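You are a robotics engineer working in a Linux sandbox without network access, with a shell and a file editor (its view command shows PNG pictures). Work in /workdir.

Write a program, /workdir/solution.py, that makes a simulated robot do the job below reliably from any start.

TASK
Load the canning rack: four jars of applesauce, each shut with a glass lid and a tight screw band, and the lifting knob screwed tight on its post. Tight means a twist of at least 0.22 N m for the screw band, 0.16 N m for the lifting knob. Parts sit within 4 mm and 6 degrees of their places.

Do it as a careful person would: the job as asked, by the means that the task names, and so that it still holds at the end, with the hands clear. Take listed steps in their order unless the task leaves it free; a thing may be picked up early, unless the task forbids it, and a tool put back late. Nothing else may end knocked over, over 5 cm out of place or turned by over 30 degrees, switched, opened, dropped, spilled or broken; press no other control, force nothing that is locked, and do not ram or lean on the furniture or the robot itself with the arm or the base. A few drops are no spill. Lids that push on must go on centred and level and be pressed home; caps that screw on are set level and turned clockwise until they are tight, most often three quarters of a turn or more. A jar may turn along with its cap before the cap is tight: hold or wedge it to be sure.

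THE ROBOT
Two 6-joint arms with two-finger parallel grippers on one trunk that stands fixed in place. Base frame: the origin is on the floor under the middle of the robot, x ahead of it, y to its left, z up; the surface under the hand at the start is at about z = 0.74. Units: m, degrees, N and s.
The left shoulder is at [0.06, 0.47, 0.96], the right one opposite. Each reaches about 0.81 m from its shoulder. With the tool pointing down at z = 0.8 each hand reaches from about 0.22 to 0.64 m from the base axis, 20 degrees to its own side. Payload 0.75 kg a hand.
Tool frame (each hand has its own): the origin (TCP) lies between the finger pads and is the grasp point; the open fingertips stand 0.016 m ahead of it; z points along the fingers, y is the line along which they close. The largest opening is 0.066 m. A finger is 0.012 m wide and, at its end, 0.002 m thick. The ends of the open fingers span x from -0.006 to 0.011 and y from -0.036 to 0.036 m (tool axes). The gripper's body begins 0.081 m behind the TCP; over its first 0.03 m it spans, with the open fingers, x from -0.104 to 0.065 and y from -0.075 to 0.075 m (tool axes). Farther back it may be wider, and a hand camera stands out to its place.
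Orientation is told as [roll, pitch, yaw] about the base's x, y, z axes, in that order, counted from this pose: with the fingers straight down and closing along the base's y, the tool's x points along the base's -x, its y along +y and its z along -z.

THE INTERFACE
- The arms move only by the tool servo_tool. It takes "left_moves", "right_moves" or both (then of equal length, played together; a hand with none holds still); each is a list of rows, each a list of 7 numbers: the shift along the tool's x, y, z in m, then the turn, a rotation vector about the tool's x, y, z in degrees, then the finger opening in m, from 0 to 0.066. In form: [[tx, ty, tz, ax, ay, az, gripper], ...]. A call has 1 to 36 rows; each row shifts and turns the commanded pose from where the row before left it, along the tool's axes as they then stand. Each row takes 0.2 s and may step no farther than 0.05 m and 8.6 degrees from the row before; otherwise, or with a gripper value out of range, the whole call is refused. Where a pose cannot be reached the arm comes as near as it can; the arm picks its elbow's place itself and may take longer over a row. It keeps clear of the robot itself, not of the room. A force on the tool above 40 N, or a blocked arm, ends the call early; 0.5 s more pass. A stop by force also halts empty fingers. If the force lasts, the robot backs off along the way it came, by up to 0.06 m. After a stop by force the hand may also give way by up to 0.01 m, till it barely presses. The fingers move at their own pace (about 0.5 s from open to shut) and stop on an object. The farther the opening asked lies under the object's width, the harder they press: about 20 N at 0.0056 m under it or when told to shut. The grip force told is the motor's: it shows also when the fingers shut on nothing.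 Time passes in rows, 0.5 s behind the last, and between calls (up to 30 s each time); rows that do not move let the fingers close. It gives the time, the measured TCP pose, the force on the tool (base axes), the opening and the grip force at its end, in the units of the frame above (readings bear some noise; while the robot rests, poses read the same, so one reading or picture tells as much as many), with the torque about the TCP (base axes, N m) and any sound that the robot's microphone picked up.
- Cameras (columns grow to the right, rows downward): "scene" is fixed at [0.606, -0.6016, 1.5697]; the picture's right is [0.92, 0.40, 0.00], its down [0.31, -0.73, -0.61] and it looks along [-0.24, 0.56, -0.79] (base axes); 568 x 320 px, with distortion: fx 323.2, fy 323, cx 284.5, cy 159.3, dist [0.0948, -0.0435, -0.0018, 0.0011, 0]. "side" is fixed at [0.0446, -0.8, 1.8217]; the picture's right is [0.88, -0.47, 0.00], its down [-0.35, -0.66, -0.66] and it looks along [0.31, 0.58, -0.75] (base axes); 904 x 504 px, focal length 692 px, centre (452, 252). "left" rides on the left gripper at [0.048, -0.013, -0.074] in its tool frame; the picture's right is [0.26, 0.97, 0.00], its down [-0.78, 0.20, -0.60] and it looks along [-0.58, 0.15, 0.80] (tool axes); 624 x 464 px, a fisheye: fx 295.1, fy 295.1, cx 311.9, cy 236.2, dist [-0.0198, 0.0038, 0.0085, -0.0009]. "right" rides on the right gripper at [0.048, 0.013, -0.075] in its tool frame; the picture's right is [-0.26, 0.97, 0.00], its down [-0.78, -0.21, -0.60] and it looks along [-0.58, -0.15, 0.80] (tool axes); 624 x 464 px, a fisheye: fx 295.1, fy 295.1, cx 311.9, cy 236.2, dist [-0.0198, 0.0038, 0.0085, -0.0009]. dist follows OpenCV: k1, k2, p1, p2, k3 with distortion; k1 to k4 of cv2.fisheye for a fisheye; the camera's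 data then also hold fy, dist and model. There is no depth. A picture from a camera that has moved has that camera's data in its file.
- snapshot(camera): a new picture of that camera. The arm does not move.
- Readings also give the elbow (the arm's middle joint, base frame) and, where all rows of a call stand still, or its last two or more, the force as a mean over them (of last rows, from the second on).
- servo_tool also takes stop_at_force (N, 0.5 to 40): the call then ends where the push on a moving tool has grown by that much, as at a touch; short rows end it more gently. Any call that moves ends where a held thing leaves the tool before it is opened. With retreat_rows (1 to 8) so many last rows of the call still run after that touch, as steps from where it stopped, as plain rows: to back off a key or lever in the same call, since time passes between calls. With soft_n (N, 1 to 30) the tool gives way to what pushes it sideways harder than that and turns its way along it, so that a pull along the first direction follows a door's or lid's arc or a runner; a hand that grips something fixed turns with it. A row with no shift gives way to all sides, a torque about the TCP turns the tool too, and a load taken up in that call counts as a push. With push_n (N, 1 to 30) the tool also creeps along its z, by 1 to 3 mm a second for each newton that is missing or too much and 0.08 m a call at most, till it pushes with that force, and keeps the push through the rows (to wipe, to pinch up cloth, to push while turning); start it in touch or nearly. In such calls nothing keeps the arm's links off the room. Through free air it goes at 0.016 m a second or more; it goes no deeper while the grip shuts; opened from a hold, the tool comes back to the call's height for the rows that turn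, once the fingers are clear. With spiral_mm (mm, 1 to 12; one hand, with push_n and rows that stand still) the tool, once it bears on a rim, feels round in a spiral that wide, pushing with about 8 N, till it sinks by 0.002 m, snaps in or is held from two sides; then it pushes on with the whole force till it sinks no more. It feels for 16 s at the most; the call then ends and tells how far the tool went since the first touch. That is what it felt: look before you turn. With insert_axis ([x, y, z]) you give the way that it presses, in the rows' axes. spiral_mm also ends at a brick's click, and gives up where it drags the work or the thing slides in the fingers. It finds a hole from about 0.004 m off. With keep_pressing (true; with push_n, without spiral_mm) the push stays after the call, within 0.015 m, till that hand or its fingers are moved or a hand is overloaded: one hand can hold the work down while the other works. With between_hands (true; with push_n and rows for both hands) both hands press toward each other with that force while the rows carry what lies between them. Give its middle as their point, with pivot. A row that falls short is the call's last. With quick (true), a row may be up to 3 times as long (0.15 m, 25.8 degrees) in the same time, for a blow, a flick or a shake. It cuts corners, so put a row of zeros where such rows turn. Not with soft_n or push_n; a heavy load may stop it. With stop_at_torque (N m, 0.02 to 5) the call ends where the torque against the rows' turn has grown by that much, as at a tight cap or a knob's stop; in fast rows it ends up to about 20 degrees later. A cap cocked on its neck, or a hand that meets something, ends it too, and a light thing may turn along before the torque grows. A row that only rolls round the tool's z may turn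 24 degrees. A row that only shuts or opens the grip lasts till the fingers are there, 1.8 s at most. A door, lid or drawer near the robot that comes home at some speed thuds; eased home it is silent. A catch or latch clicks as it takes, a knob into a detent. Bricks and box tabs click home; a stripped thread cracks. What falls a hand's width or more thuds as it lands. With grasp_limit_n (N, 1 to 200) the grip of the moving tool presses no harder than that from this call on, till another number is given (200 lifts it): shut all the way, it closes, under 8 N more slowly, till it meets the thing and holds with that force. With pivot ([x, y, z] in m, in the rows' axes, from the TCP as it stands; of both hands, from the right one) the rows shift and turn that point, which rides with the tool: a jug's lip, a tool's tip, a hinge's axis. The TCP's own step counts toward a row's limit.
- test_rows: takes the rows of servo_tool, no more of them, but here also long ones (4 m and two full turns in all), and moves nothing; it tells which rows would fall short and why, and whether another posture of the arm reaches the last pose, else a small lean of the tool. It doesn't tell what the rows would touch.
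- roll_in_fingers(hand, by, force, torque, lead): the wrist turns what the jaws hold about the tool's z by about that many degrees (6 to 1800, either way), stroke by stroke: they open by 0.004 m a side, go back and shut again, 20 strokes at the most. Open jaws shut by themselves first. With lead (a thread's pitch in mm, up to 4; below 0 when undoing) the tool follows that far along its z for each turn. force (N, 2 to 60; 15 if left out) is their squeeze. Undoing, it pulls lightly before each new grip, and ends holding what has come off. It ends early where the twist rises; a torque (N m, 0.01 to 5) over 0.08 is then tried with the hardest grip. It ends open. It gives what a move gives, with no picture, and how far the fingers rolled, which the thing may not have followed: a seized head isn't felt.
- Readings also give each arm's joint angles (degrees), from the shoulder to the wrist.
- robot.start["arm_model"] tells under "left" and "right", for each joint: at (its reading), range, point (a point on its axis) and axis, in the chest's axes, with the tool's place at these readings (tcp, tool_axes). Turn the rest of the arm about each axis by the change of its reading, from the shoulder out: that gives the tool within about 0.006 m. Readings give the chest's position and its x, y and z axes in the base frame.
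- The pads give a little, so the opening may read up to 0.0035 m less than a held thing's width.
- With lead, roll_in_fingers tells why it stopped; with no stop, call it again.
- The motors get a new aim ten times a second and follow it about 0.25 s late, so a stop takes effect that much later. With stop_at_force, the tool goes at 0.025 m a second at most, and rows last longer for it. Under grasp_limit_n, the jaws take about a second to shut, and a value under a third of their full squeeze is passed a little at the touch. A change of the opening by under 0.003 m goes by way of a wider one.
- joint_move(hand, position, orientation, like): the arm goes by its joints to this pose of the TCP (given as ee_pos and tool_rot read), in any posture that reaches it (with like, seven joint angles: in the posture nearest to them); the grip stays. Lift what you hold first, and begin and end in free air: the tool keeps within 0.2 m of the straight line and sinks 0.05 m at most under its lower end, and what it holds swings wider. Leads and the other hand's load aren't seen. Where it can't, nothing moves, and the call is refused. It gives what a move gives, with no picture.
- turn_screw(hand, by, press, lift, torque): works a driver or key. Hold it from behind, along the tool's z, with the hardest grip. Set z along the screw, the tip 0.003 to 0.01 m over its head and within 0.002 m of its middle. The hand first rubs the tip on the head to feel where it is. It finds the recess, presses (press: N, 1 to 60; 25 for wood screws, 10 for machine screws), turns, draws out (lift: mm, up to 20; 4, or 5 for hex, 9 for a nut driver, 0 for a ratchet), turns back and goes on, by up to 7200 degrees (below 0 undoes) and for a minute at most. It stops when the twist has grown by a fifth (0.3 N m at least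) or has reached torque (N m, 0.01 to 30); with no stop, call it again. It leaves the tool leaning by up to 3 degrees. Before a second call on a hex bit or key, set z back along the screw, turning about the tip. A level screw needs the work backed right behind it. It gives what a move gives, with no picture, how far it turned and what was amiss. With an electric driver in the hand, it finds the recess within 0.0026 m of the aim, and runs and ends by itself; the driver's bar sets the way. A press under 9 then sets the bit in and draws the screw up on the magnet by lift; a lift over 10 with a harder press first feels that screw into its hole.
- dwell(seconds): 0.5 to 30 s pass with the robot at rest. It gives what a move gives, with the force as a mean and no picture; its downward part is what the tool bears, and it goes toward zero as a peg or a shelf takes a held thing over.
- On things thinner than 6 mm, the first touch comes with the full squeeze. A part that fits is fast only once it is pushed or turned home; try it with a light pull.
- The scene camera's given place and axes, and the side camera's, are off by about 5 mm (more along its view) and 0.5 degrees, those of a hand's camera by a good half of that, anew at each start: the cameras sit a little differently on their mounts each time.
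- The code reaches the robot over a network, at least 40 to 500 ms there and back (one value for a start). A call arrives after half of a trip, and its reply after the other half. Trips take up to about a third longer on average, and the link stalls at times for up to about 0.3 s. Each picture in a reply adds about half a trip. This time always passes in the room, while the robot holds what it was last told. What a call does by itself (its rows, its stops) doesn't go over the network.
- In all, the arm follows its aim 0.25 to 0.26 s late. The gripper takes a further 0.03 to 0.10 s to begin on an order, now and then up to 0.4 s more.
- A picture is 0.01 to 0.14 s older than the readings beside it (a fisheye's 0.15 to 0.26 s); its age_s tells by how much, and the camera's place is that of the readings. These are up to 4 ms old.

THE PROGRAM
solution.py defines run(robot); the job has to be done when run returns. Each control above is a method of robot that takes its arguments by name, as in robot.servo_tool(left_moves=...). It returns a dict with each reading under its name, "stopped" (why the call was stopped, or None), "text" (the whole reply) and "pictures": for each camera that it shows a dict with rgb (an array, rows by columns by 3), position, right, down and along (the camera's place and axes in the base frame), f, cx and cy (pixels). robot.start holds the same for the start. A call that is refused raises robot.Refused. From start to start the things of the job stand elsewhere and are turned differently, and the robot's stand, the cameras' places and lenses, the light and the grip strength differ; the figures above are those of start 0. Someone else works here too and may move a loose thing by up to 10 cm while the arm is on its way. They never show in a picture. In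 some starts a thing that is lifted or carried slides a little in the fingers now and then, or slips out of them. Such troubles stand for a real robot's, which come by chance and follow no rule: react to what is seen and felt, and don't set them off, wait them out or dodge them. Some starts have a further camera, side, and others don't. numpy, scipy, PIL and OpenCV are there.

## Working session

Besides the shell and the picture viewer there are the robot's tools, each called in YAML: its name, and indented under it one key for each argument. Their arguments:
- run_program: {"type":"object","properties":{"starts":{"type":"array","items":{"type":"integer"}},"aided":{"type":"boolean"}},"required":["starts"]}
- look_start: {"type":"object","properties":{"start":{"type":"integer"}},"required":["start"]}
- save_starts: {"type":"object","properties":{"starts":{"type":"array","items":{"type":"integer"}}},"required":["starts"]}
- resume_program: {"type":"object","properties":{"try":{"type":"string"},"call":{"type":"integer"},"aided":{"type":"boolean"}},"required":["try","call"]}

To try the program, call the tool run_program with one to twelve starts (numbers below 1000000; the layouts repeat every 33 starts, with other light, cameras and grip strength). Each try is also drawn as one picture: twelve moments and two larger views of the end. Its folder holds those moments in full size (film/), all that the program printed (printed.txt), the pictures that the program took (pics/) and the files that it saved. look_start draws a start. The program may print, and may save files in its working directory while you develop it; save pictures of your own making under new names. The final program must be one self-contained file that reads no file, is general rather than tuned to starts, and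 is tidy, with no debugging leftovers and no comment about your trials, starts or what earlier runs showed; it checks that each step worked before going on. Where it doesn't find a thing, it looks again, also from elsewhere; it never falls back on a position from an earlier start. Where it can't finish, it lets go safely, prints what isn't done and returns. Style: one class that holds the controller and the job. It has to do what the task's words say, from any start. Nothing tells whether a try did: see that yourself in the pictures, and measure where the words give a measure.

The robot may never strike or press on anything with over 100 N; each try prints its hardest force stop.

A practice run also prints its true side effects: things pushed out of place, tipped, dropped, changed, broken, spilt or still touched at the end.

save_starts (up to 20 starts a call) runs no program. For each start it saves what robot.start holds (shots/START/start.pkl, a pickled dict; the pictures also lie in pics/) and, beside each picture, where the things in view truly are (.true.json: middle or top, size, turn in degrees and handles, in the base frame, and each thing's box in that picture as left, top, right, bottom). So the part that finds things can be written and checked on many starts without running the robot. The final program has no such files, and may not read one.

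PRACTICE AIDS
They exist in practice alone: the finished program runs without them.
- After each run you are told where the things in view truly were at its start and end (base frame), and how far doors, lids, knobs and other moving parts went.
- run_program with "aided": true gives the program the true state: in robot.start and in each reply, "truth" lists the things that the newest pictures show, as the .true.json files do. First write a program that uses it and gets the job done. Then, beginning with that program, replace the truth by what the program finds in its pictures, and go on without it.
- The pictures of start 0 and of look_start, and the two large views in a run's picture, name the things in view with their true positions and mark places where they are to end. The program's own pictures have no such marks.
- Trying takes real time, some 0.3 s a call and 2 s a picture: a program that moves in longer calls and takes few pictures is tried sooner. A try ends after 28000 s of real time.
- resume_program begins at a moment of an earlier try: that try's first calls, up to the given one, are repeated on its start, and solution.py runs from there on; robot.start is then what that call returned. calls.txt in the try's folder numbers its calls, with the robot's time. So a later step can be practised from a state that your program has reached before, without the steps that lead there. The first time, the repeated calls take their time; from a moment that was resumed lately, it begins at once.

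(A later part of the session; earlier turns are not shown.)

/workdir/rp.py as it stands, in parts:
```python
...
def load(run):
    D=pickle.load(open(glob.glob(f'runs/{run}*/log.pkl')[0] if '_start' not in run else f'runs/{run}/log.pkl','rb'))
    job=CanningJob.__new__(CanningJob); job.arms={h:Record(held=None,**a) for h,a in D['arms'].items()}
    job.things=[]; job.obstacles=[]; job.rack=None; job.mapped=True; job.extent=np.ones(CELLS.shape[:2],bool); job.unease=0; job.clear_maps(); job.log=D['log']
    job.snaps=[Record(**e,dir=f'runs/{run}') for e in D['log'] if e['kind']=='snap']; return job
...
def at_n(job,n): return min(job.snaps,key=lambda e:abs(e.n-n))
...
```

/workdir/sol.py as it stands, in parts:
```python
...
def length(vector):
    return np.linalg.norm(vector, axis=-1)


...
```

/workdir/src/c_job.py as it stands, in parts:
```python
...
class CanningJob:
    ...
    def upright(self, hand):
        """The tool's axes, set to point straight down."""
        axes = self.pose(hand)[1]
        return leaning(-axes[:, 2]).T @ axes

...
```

View /workdir/v/m.png

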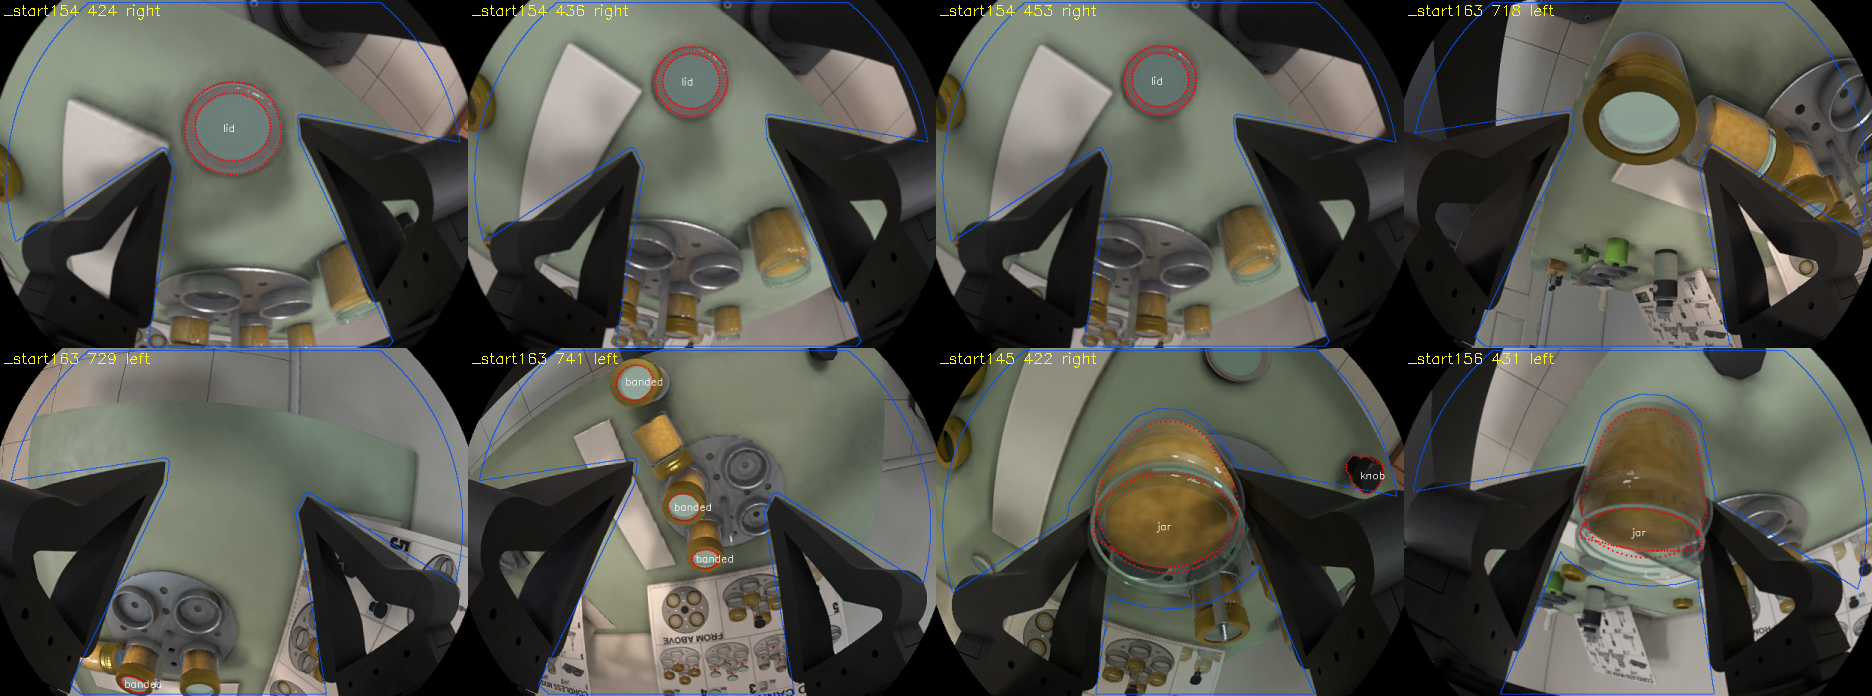

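```bash
cd /workdir
sed -n '/^ 39[0-9] /,/^ 47[0-9] /p' runs/035_start145/ev.txt | grep -v "settle\|roll\|down\|lower\|grip" | cut -c1-200 | head -24; sed -n '/^ 53[0-9] /,/^ 60[0-9] /p' runs/035_start154/ev.txt | grep -v "settle\|roll\|down\|lower" | cut -c1-170 | head -30; cat zoom.py | head -30; grep -n "def big" -A14 t31.py
```

```text
 392   904   seen jar[ 0.289 -0.028  0.74 ] err[ 2.4 -0.3  0.3] tilt0 
 392   904  carry_out PLAN right lid[ 0.295 -0.119  0.743]->jar [ 0.289 -0.028  0.803] t0 y0/0 c0.1
 401   923   gauged lid[ 0.296 -0.12   0.74 ] lean0.0 err[-0.8 -1.7  0.5] tilt0
 401   923  carry_out PLAN right jar[ 0.304 -0.053  0.74 ]->table [ 0.363 -0.15   0.74 ] t0 y60/0 c21.2
 404   928   seen jar[ 0.304 -0.052  0.74 ] err[-0.   1.3  0.1] tilt0 
 422   974   lose jar[ 0.289 -0.028  0.74 ]
 422   974   inhand jar 0.70 [ 7.2 -0.5 42.9] lean2.0 err[-1.4 -2.   1.4] tilt0
 430   990   seen jar[ 0.365 -0.149  0.74 ] err[ 0.1 -1.6  0.2] tilt0 
 430   990  survey
 464  1058   errors ('left', array([ 0.3, -0.7,  0.5, -0.5, -0.8, -1.1, -2.7,  0. , -1.4, -0.2,  0.1])) ('right', array([ 0. , -0.6,  0.4, -0. , -2.5, -3.4, -9. ,  0.3, -0.7, -0.4,  0.2]))
 464  1058   obstacles 390 rack [ 0.4503 -0.0388  0.74  ]
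 464  1058   jar[0.517 0.221 0.74 ]#14 lid[ 0.297 -0.118  0.744]#32 knob[0.288 0.05  0.74 ]#30 lid[ 0.685 -0.297  0.743]#21 band[ 0.4   -0.343  0.74 ]#15 band[ 0.484 -0.344  0.74 ]#14 shut[0.495 0.01 
 464  1058  carry_out PLAN right lid[ 0.297 -0.118  0.744]->jar [ 0.365 -0.149  0.803] t0 y-60/0 c1.5
 473  1095   gauged lid[ 0.296 -0.12   0.74 ] lean0.0 err[-0.6 -1.9  0.5] tilt0
 531  1193   grip r 0.0551 28.0
 536  1205   grip r 0.0546 27.7
 541  1219   STOP stopped in row 9 (right hand): the held thing left the tool; the commanded pose is now the measured one
 541  1219  TROUBLE stopped in row 9 (right hand): the held thing left the tool; the commanded pose is now the measured one
 541  1219  recover
 542  1220   end_hoist
 551  1240  screw_band banded[ 0.353 -0.011  0.741]
 554  1244   seen banded[ 0.352 -0.009  0.741] err[-0.3 -0.3  1.1] tilt0 lid[ 0 -1 35]/0 band[ 0  0 39]/0
 561  1259   grip r 0.0548 28.4
 566  1272   grip r 0.0549 27.8
 577  1299   grip l 0.0514 27.4
 577  1299   side [ 0.3525 -0.0089  0.8401] jar [0.353, -0.005, 0.844] F [0.0, -1.0, 0.1] [0.1, 0.2, -2.8]
 590  1336   grip r 0.0557 27.6
 591  1343   STOP stopped in row 30 (right hand): the torque grew by the amount asked; the commanded pose is now the measured on
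 596  1347   end_hoist
import pickle,cv2,numpy as np
from geo import *
def pics(run):
    D=pickle.load(open(f'runs/{run}/log.pkl','rb'))
    if isinstance(D,tuple):
        return [dict(e,truth=D[0],cam=e['h']) for e in D[-1] if e.get('pic')]
    return [e for e in D if e['kind']=='snap']
def zoom(e,c,half=80,k=3,gain=1.0):
    im=cv2.cvtColor(np.asarray(e['pic']['rgb']),cv2.COLOR_RGB2BGR)
    u,v=(proj(e['pic'],np.array(c)) if len(c)==3 else np.array(c)).astype(int)
    im=cv2.copyMakeBorder(im,300,300,300,300,0)[v+300-half:v+300+half,u+300-half:u+300+half]
    return cv2.resize(np.clip(im*gain,0,255).astype(np.uint8),None,fx=k,fy=k,interpolation=cv2.INTER_CUBIC),(u-half,v-half)
def grid(ims,cols,out='v/m.png'):
    ims=list(ims); H=max(i.shape[0] for i in ims); W=max(i.shape[1] for i in ims)
    ims=[cv2.copyMakeBorder(i,0,H-i.shape[0],0,W-i.shape[1],0) for i in ims]
    while len(ims)%cols: ims.append(ims[0]*0)
    cv2.imwrite(out,np.vstack([np.hstack(ims[i:i+cols]) for i in range(0,len(ims),cols)]))
def closest(runs,name,n=3,maxang=45):
    out=[]
    for r in runs:
        for i,e in enumerate(pics(r)):
            if e['cam'] not in('left','right'): continue
            c,R=campose(e['pic'])
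            for t in e['truth'] or []:
                if t['name']==name:
                    d=np.array(t['centre'])-c
                    if np.degrees(np.arccos(d@R[:,2]/np.linalg.norm(d)))<maxang: out.append((np.linalg.norm(d),r,i,e,t))
    out.sort(key=lambda a:a[0]); return out
2:def big(v,shape,at,axes,txt='',half=75,k=3,ctr=.006,dots=True):
3-    u,w=project(v,at+axes[:,2]*ctr).astype(int); im=cv2.copyMakeBorder(cv2.cvtColor(np.asarray(v.rgb),4),400,400,400,400,0)
4-    im=cv2.resize(im[w+400-half:w+400+half,u+400-half:u+400+half],None,fx=k,fy=k,interpolation=cv2.INTER_CUBIC)
5-    for o in shape if dots else ():
6-        P,sl,off,st,seen=find_edges(v,o,at,axes,3)
7-        for p,f,s,e in zip(project(v,P),off,st,seen):
8-            cv2.circle(im,(int((p[0]-u+half+.5)*k),int((p[1]-w+half+.5)*k)),1,(255,0,0) if not e else (0,255,0) if s>.5 and abs(f)<1.4 else (0,0,255),-1)
9-    cv2.putText(im,txt,(2,12),0,.45,(0,255,255)); return im
10-if __name__=='__main__':
11-  job=load('029_start33'); ims=[]
12-  for ns,xy in (((446,448,450,457),(.36,-.335)),((290,292,294,299),(.357,-.132))):
13-    for n in ns:
14-        e=at_n(job,n); v=vw(job,e); t=min([t for t in e.truth if 'glass' in t['name']],key=lambda t:length(np.array(t['centre'][:2])-xy))
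15-        lid=[x for x in e.things if x[0]=='lid' and length(x[1][:2]-xy)<.02][0]
16-        f=trace_part(v,'lid',lid[1],lid[2] if t['tilt'] else np.eye(3),(.004,.004,.0005),5 if t['tilt'] else .01)
```

```bash
cd /workdir && python - <<'E'
from rp import *
job=load('035_start163')
print([t for t in at_n(job,741).truth if length(np.array(t['centre'][:2])-[.38,-.015])<.04])
print([e.n for e in job.snaps if 206<e.n<265])
job=load('034_start150')
print([t for t in at_n(job,978).truth if 'knob' in t['name']])
E
python rp.py 035_start163:214,216,218,220,222,224,226,228,230,232,234,236,238,240,242,244; grep -n "def survey" -A32 src/c_job.py
```

```text
[{'name': 'glass lid', 'centre': [0.399, -0.01, 0.773], 'size': [0.048, 0.048, 0.013], 'yaw': 101.0, 'tilt': 85, 'foot_top_z': [0.742, 0.803]}, {'name': 'preserving jar', 'centre': [0.364, -0.018, 0.77], 'size': [0.056, 0.056, 0.068], 'yaw': 112.0, 'tilt': 85, 'foot_top_z': [0.73, 0.81]}, {'name': 'screw band', 'centre': [0.397, -0.01, 0.773], 'size': [0.057, 0.057, 0.021], 'yaw': 108.0, 'tilt': 85, 'foot_top_z': [0.732, 0.814]}]
[212, 214, 216, 218, 220, 222, 224, 226, 230, 232, 234, 236, 238, 240, 242, 244, 249, 252, 256, 264]
[{'name': 'lifting knob', 'centre': [0.308, 0.003, 0.756], 'size': [0.036, 0.036, 0.034], 'yaw': 90.0, 'tilt': 69, 'foot_top_z': [0.728, 0.784]}]
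511:    def survey(self):
512-        """Look over the whole table with both hands, each time from slightly different places."""
513-        shots = []
514-        for hand in sorted(SIDE, key=lambda hand: SIDE[hand] * self.pose(hand)[0][1]):
515-            self.use(hand)
516-            for *position, tilt, outward in VIEWPOINTS:
517-                position = np.multiply(position, [1, SIDE[hand], 1])
518-                position[:2] += self.calibrated * self.chance.uniform(-0.03, 0.03, 2)
519-                self.travel(hand, position, pointing(bearing(hand, position) + SIDE[hand] * outward, tilt))
520-                shots.append(self.snapshot(hand))
521-        if not self.calibrated:
522-            self.learn_arms(shots)
523-        views = [self.view_of(shot) for shot in shots]
524-        fit = find_rack([self.less_jars(view) for view in views])
525-        if fit.score < 0.3:
526-            raise RuntimeError("the rack is not found")
527-        self.rack = self.rack or Record(kind="rack", at=fit.at, axes=fit.axes)
528-        quarters = round(turn_of(fit.axes.T @ self.rack.axes)[2] / 90)
529-        self.shift_rack(fit.at, fit.axes @ about(Z, 90 * quarters))
530-        self.clear_maps()
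531-        for view in views:
532-            self.note(view)
533-        self.things = [thing for thing in self.things if self.in_rack(thing) or any(thing.view is view for view in views)]
534-        self.extent, self.blocked = table_outline(self.ground | self.footprints(0.005)), find_board(views)
535-        self.ground &= self.extent & ~self.blocked
536-        for view, thing in product(views, self.things):
537-            hide(view, envelope(thing, 0.004))
538-        self.obstacles, self.mapped = find_obstacles(views, self.ground, self.footprints(0.02) | self.blocked), True
539-
540-    def search(self, kinds):
541-        """Look closely at the patches of the table that something unknown covers, till one of these kinds is seen."""
542-        unknown = self.extent & discs([(*shoulder(hand)[:2], 0.74) for hand in SIDE]) & (abs(CELLS[..., 1]) < 0.45)
543-        unknown &= ~(self.ground | self.footprints(0.015) | discs(self.obstacles))
```

View /workdir/v/m.png

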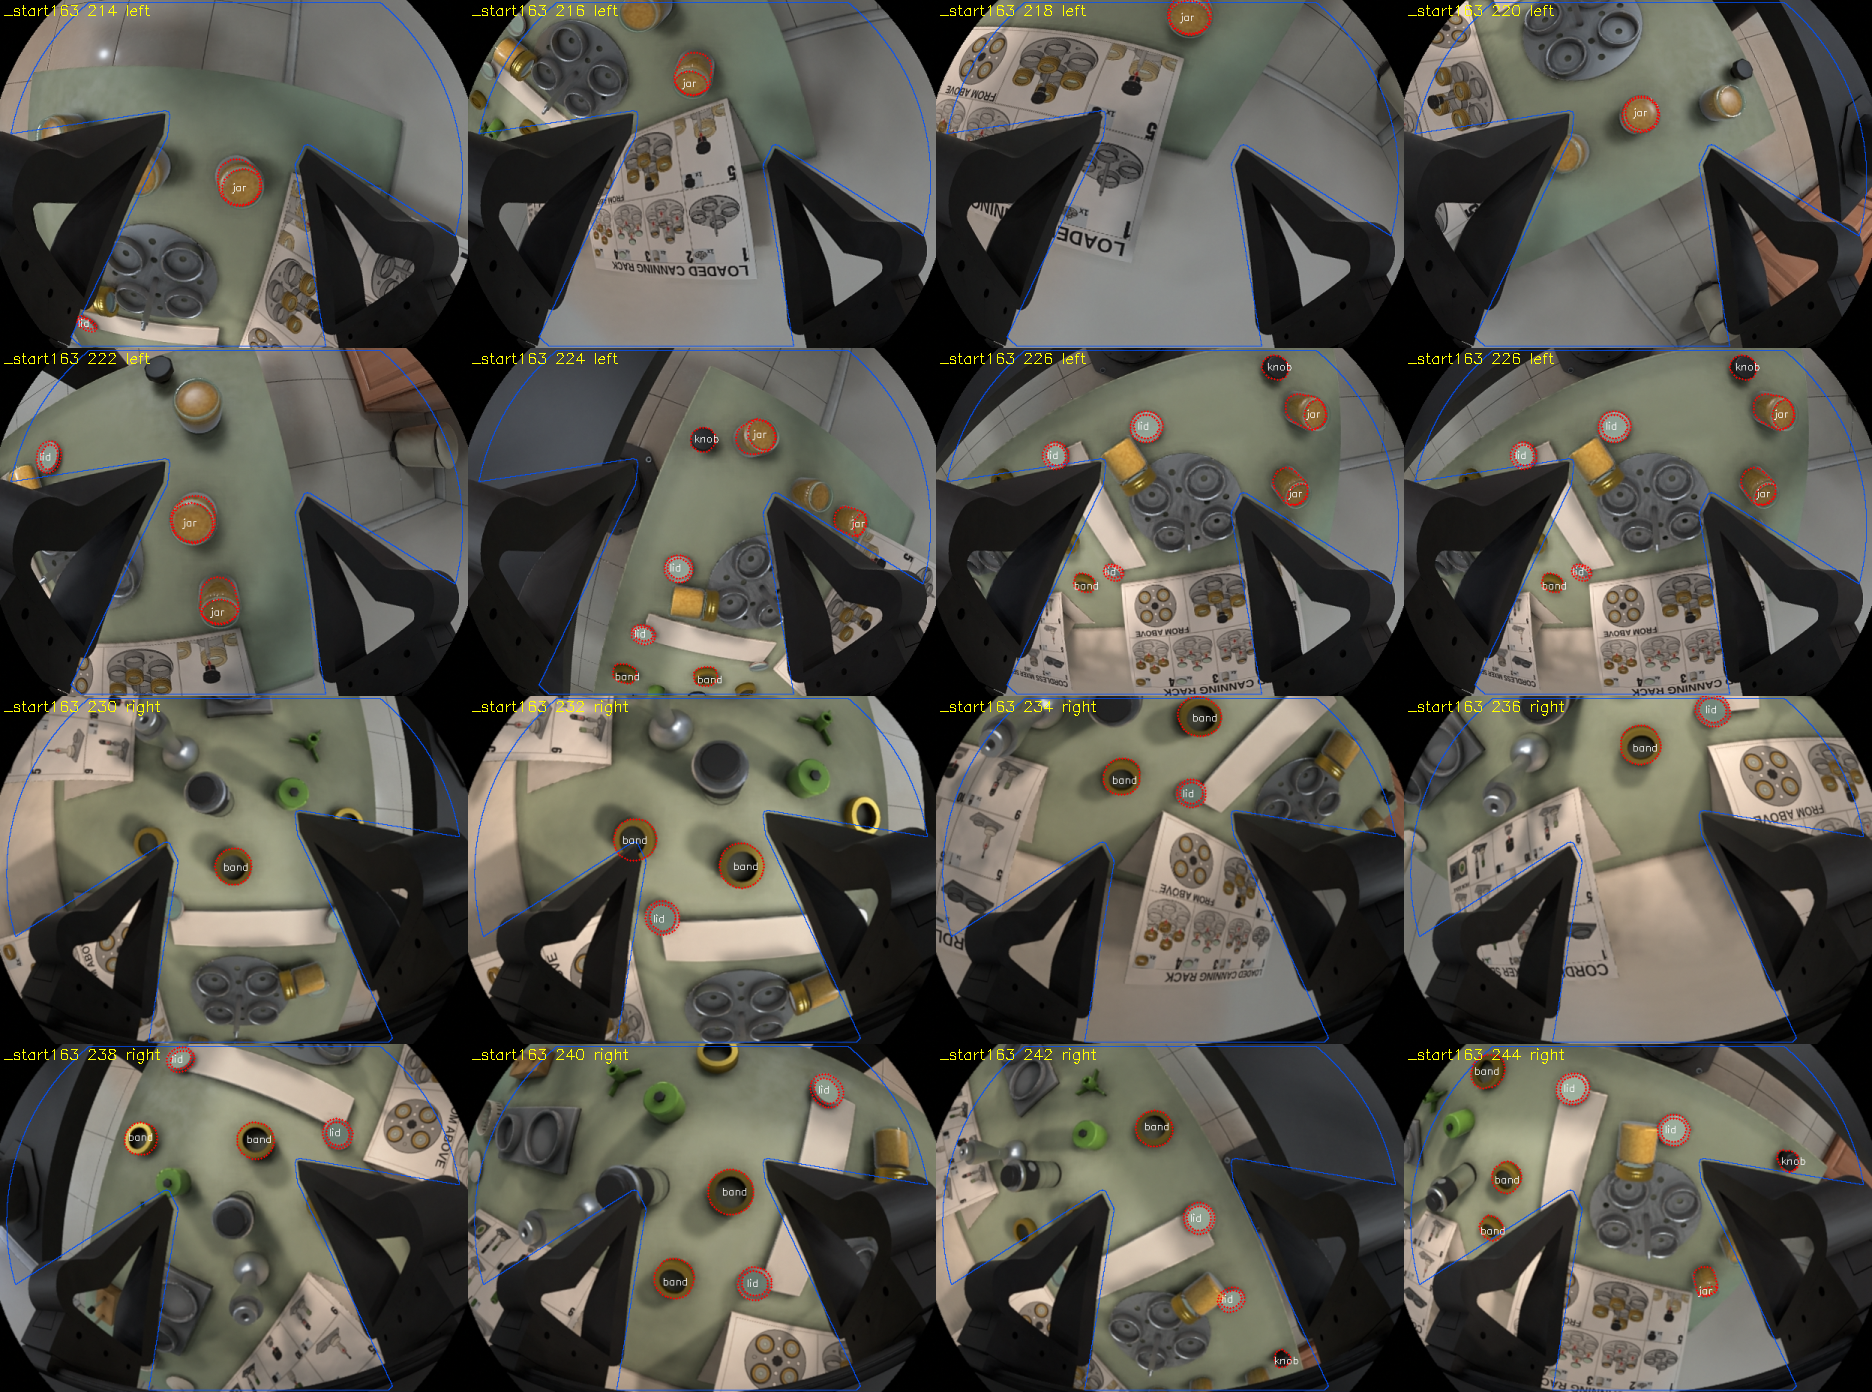

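```bash
cd /workdir && ls && wc -l src/*.py dev.py && cat build.sh
```

```text
an1.py
an2.py
bak
build.sh
cal_f.py
cal_f2.py
cal_s.py
calv.py
common.py
data.py
dev.py
e.py
ed.py
ev.py
exp1.py
exp10.py
exp11.py
exp12.py
exp13.py
exp14.py
exp2.py
exp3.py
exp4.py
exp5.py
exp6.py
exp7.py
exp8.py
exp9.py
geo.py
kin.pkl
kin.py
kin2.py
kin3.py
lay.py
lib0.py
lib1.py
lib2.py
mapv.py
mont.py
obs.pkl
obs.py
osim.py
ov.py
pics
rp.py
rs.py
runs
shots
sol.py
solution.py
src
start0
t1.py
t10.py
t11.py
t12.py
t13.py
t14.py
t15.py
t16.py
t17.py
t18.py
t19.py
t2.py
t20.py
t21.py
t22.py
t23.py
t24.py
t25.py
t3.py
t30.py
t31.py
t32.py
t33.py
t34.py
t35.py
t36.py
t37.py
t38.py
t39.py
t4.py
t40.py
t41.py
t42.py
t43.py
t44.py
t45.py
t46.py
t47.py
t48.py
t49.py
t5.py
t50.py
t51.py
t52.py
t53.py
t54.py
t55.py
t56.py
t57.py
t58.py
t6.py
t7.py
t8.py
t9.py
tcal.py
tt.py
tv.py
v
vis.py
vp.py
vp2.py
zoom.py
  175 src/a_geom.py
  451 src/b_vision.py
 1123 src/c_job.py
  125 dev.py
 1874 total
cd /workdir; cat src/a_geom.py src/b_vision.py src/c_job.py > sol.py
if [ "$1" = final ]; then cp sol.py solution.py; else cat sol.py dev.py > solution.py; fi
python -c "import solution" && wc -l solution.py
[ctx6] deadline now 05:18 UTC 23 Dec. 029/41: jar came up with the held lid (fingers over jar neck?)
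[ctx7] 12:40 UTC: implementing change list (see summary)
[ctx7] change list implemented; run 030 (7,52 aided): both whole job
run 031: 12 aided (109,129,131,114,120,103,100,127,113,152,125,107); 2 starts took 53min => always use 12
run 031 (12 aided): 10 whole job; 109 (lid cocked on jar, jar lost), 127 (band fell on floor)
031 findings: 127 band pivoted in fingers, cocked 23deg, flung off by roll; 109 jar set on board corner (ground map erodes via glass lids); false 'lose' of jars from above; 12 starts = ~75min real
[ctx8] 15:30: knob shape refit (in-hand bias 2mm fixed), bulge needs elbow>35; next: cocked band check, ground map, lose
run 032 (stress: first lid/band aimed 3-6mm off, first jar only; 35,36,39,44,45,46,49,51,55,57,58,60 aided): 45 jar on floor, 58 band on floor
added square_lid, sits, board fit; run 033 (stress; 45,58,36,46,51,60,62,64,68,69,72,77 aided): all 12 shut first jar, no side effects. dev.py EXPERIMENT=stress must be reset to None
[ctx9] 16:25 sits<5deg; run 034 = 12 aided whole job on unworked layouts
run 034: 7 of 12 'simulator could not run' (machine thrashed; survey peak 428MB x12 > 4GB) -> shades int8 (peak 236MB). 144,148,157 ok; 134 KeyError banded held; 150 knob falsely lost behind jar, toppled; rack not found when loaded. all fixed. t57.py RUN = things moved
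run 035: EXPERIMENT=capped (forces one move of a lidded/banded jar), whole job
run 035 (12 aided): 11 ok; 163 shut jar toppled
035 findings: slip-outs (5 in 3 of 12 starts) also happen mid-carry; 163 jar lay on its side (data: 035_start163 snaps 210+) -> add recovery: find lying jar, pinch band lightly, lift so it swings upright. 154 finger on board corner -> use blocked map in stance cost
```

```bash
cd /workdir && cat src/a_geom.py
```

```text
"""Shut four jars with lid and band, load them into the canning rack and screw on its knob.

The hand cameras find everything. The first round of pictures also calibrates both arms, so that
every pose below is a true pose and not a motor reading. The job then runs as a loop that picks its
next step from what was last seen; a step that fails is left safely and planned again.
"""
from itertools import product
from types import SimpleNamespace as Record

import cv2
import numpy as np
from scipy.ndimage import map_coordinates
from scipy.optimize import least_squares
from scipy.spatial.transform import Rotation

X, Y, Z = np.eye(3)
TABLE = 0.74
# The front edge and the top of the platform that bears the arms.
PLATFORM = 0.175, 0.833
SIDE = {"left": 1, "right": -1}

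# The arms. Joint angles are in degrees: waist, shoulder, elbow, forearm roll, wrist pitch and roll.
DOWN = np.diag([-1.0, 1.0, -1.0])
UPPER_ARM, FOREARM, HAND = 0.3059, 0.300, 0.1997
OPEN = 0.066
# An arm's error: six joint offsets, the shift of its base (mm) and two tilts of its camera.
ERROR_MEAN = np.array([0, -0.88, 0.49, 0, 0, 0, -1.3, 0, -1.5, 0, 0])
ERROR_MODES = np.diag([0.2, 0.3, 0.3, 2.5, 1.4, 2.5, 2.0, 1.6, 1.8, 0.2, 0.2])
ERROR_MODES[[0, 7, 6], [3, 3, 4]] = -0.82, -1.3, 3.8


def turn(vector):
    """Rotation matrices of rotation vectors given in degrees."""
    vector = np.asarray(vector, float)
    matrices = Rotation.from_rotvec(vector.reshape(-1, 3), degrees=True).as_matrix()
    return matrices.reshape(vector.shape + (3,))


def about(axis, angle):
    return turn(np.multiply.outer(angle, axis))


def turn_of(matrix):
    return Rotation.from_matrix(matrix).as_rotvec(degrees=True)


def length(vector):
    return np.linalg.norm(vector, axis=-1)


def unit(vector):
    return vector / (length(vector)[..., None] + 1e-12)


def wrap(angle):
    return (angle + 180) % 360 - 180


def lean_of(axis):
    return np.degrees(np.arctan2(length(axis[:2]), axis[2]))


def leaning(axis, most=180):
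    """The smallest rotation that takes the vertical to this axis, or toward it by so many degrees."""
    return turn(unit(np.cross(Z, axis)) * min(lean_of(axis), most))


def shoulder(hand):
    return np.array([0.06, 0.47 * SIDE[hand], 0.9602])


def nearer_hand(point):
    return "left" if point[1] > 0 else "right"


def bearing(hand, point):
    offset = point - shoulder(hand)
    return np.degrees(np.arctan2(offset[..., 1], offset[..., 0]))


def pointing(yaw, tilt=0.0):
    """Tool axes with the fingers closing level, tilted forward from straight down."""
    return about(Z, yaw) @ about(-Y, tilt) @ DOWN


def forward(hand, q):
    """Tool position and axes at these joint angles."""
    waist = about(Z, q[..., 0])
    upper = waist @ about(Y, q[..., 1] - 90)
    fore = upper @ about(Y, q[..., 2])
    wrist = fore @ about(X, q[..., 3]) @ about(Y, q[..., 4]) @ about(X, q[..., 5])
    position = shoulder(hand) + UPPER_ARM * upper[..., 0] + FOREARM * fore[..., 0] + HAND * wrist[..., 0]
    return position, wrist[..., ::-1] * [-1, 1, 1]


def inverse(hand, position, axes, bend=1):
    """Joint angles for a tool pose, with the wrist bent down (bend 1) or up (bend -1)."""
    arm = position - HAND * axes[..., 2] - shoulder(hand)
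    span = length(arm)
    elbow = np.arccos(np.clip((span**2 - UPPER_ARM**2 - FOREARM**2) / (2 * UPPER_ARM * FOREARM), -1, 1))
    rise = np.arcsin(arm[..., 2] / span) + np.arctan2(FOREARM * np.sin(elbow), UPPER_ARM + FOREARM * np.cos(elbow))
    waist = np.arctan2(arm[..., 1], arm[..., 0])
    fore = about(Z, np.degrees(waist)) @ about(Y, np.degrees(elbow - rise))
    m = fore.swapaxes(-1, -2) @ (axes[..., ::-1] * [1, 1, -1])
    wrist = (np.arctan2(bend * m[..., 1, 0], -bend * m[..., 2, 0]),
             bend * np.arccos(np.clip(m[..., 0, 0], -1, 1)),
             np.arctan2(bend * m[..., 0, 1], bend * m[..., 0, 2]))
    return np.degrees(np.stack([waist, np.pi / 2 - rise, elbow, *wrist], -1))


def reachable(q, bold=False):
    """Whether a posture keeps well off the joints' limits and the wrist's singularity."""
    least, most = [-120, -30, 26 - 10 * bold, -70, 12, -150], [120, 78 + 10 * bold, 140, 70, 120, 150]
    return ((q > least) & (q < most)).all(-1)


def paced(postures):
    """The steps through some postures, made shorter where the elbow is nearly straight and the joints would race."""
    return np.vstack([np.linspace(a, b, int(8 * abs(b - a)[1:3].max() / max(min(a[2], b[2]), 10)) + 2)[1:]
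                      for a, b in zip(postures, postures[1:])])


def tipped(hand, position, axes, angle):
    """These axes, tilted further away from the shoulder."""
    return about(about(Z, bearing(hand, position)) @ -Y, angle) @ axes


def within_reach(hand, position, axes):
    """These axes, tipped as far as the arm needs to get there."""
    options = tipped(hand, position, axes, np.arange(70))
    return options[np.argmax(inverse(hand, position, options)[:, 2] > 24)]


def levers(q):
    """How far the upper arm, the forearm and the hand stand out against gravity."""
    return np.sin(np.radians(np.cumsum(q[..., [1, 2, 4]], -1)))


def joint_error(q, error):
    """True joint angles less the read ones: fixed offsets and the links' sag."""
    sag = np.array([[0, 0.40, 0, 0, 0, 0], [0, 0.20, -0.26, 0, 0, 0], [0, 0.07, -0.09, 0, 0.2, 0]])
    return error[:6] + levers(q) @ sag


def true_pose(hand, q, error):
    position, axes = forward(hand, q + joint_error(q, error))
    return position + error[6:9] / 1000, axes


def friction_band(q):
    """Middle and half width of the band within which the joints trail their command."""
    load = levers(q) @ [0.55 * UPPER_ARM, 0.3 * FOREARM, 0.1 * HAND]
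    low = np.array([-0.18, 2 * load, -0.1, -0.17, -0.28, -0.18])
    high = np.array([0.18, 0.8 + 9 * load, 0.95, 0.17, 0.28, 0.18])
    return (high + low) / 2, (high - low) / 2


def hand_points(opening):
    """Points on the fingers and on the gripper's body, in the tool frame."""
    points = []
    for back in np.arange(0, 0.09, 0.0125):
        outer = opening / 2 + min(0.002 + 0.48 * back, 0.042)
        points += [(x, side * y, 0.016 - back) for x in (-0.006 - 0.25 * back, 0.011 + 0.17 * back)
                   for y in (opening / 2, outer) for side in (1, -1)]
    for z in (-0.081, -0.111):
        points += [(x, y, z) for x in (-0.035, 0, 0.035) for y in np.linspace(-0.075, 0.075, 7)]
        points += [(x, y, z) for x in (-0.104, -0.082, -0.06, 0.05, 0.065) for y in (-0.027, 0, 0.027)]
    points += product((-0.035, 0.035), (-0.03, 0, 0.03), (-0.14, -0.17, -0.2, -0.23))
    return np.array(points + [(0.053, y, -0.07) for y in (-0.018, 0.018)])


def placed(points, position, axes):
    """Points of a frame, for each of its poses."""
    return points @ axes.swapaxes(-1, -2) + position[..., None, :]
```

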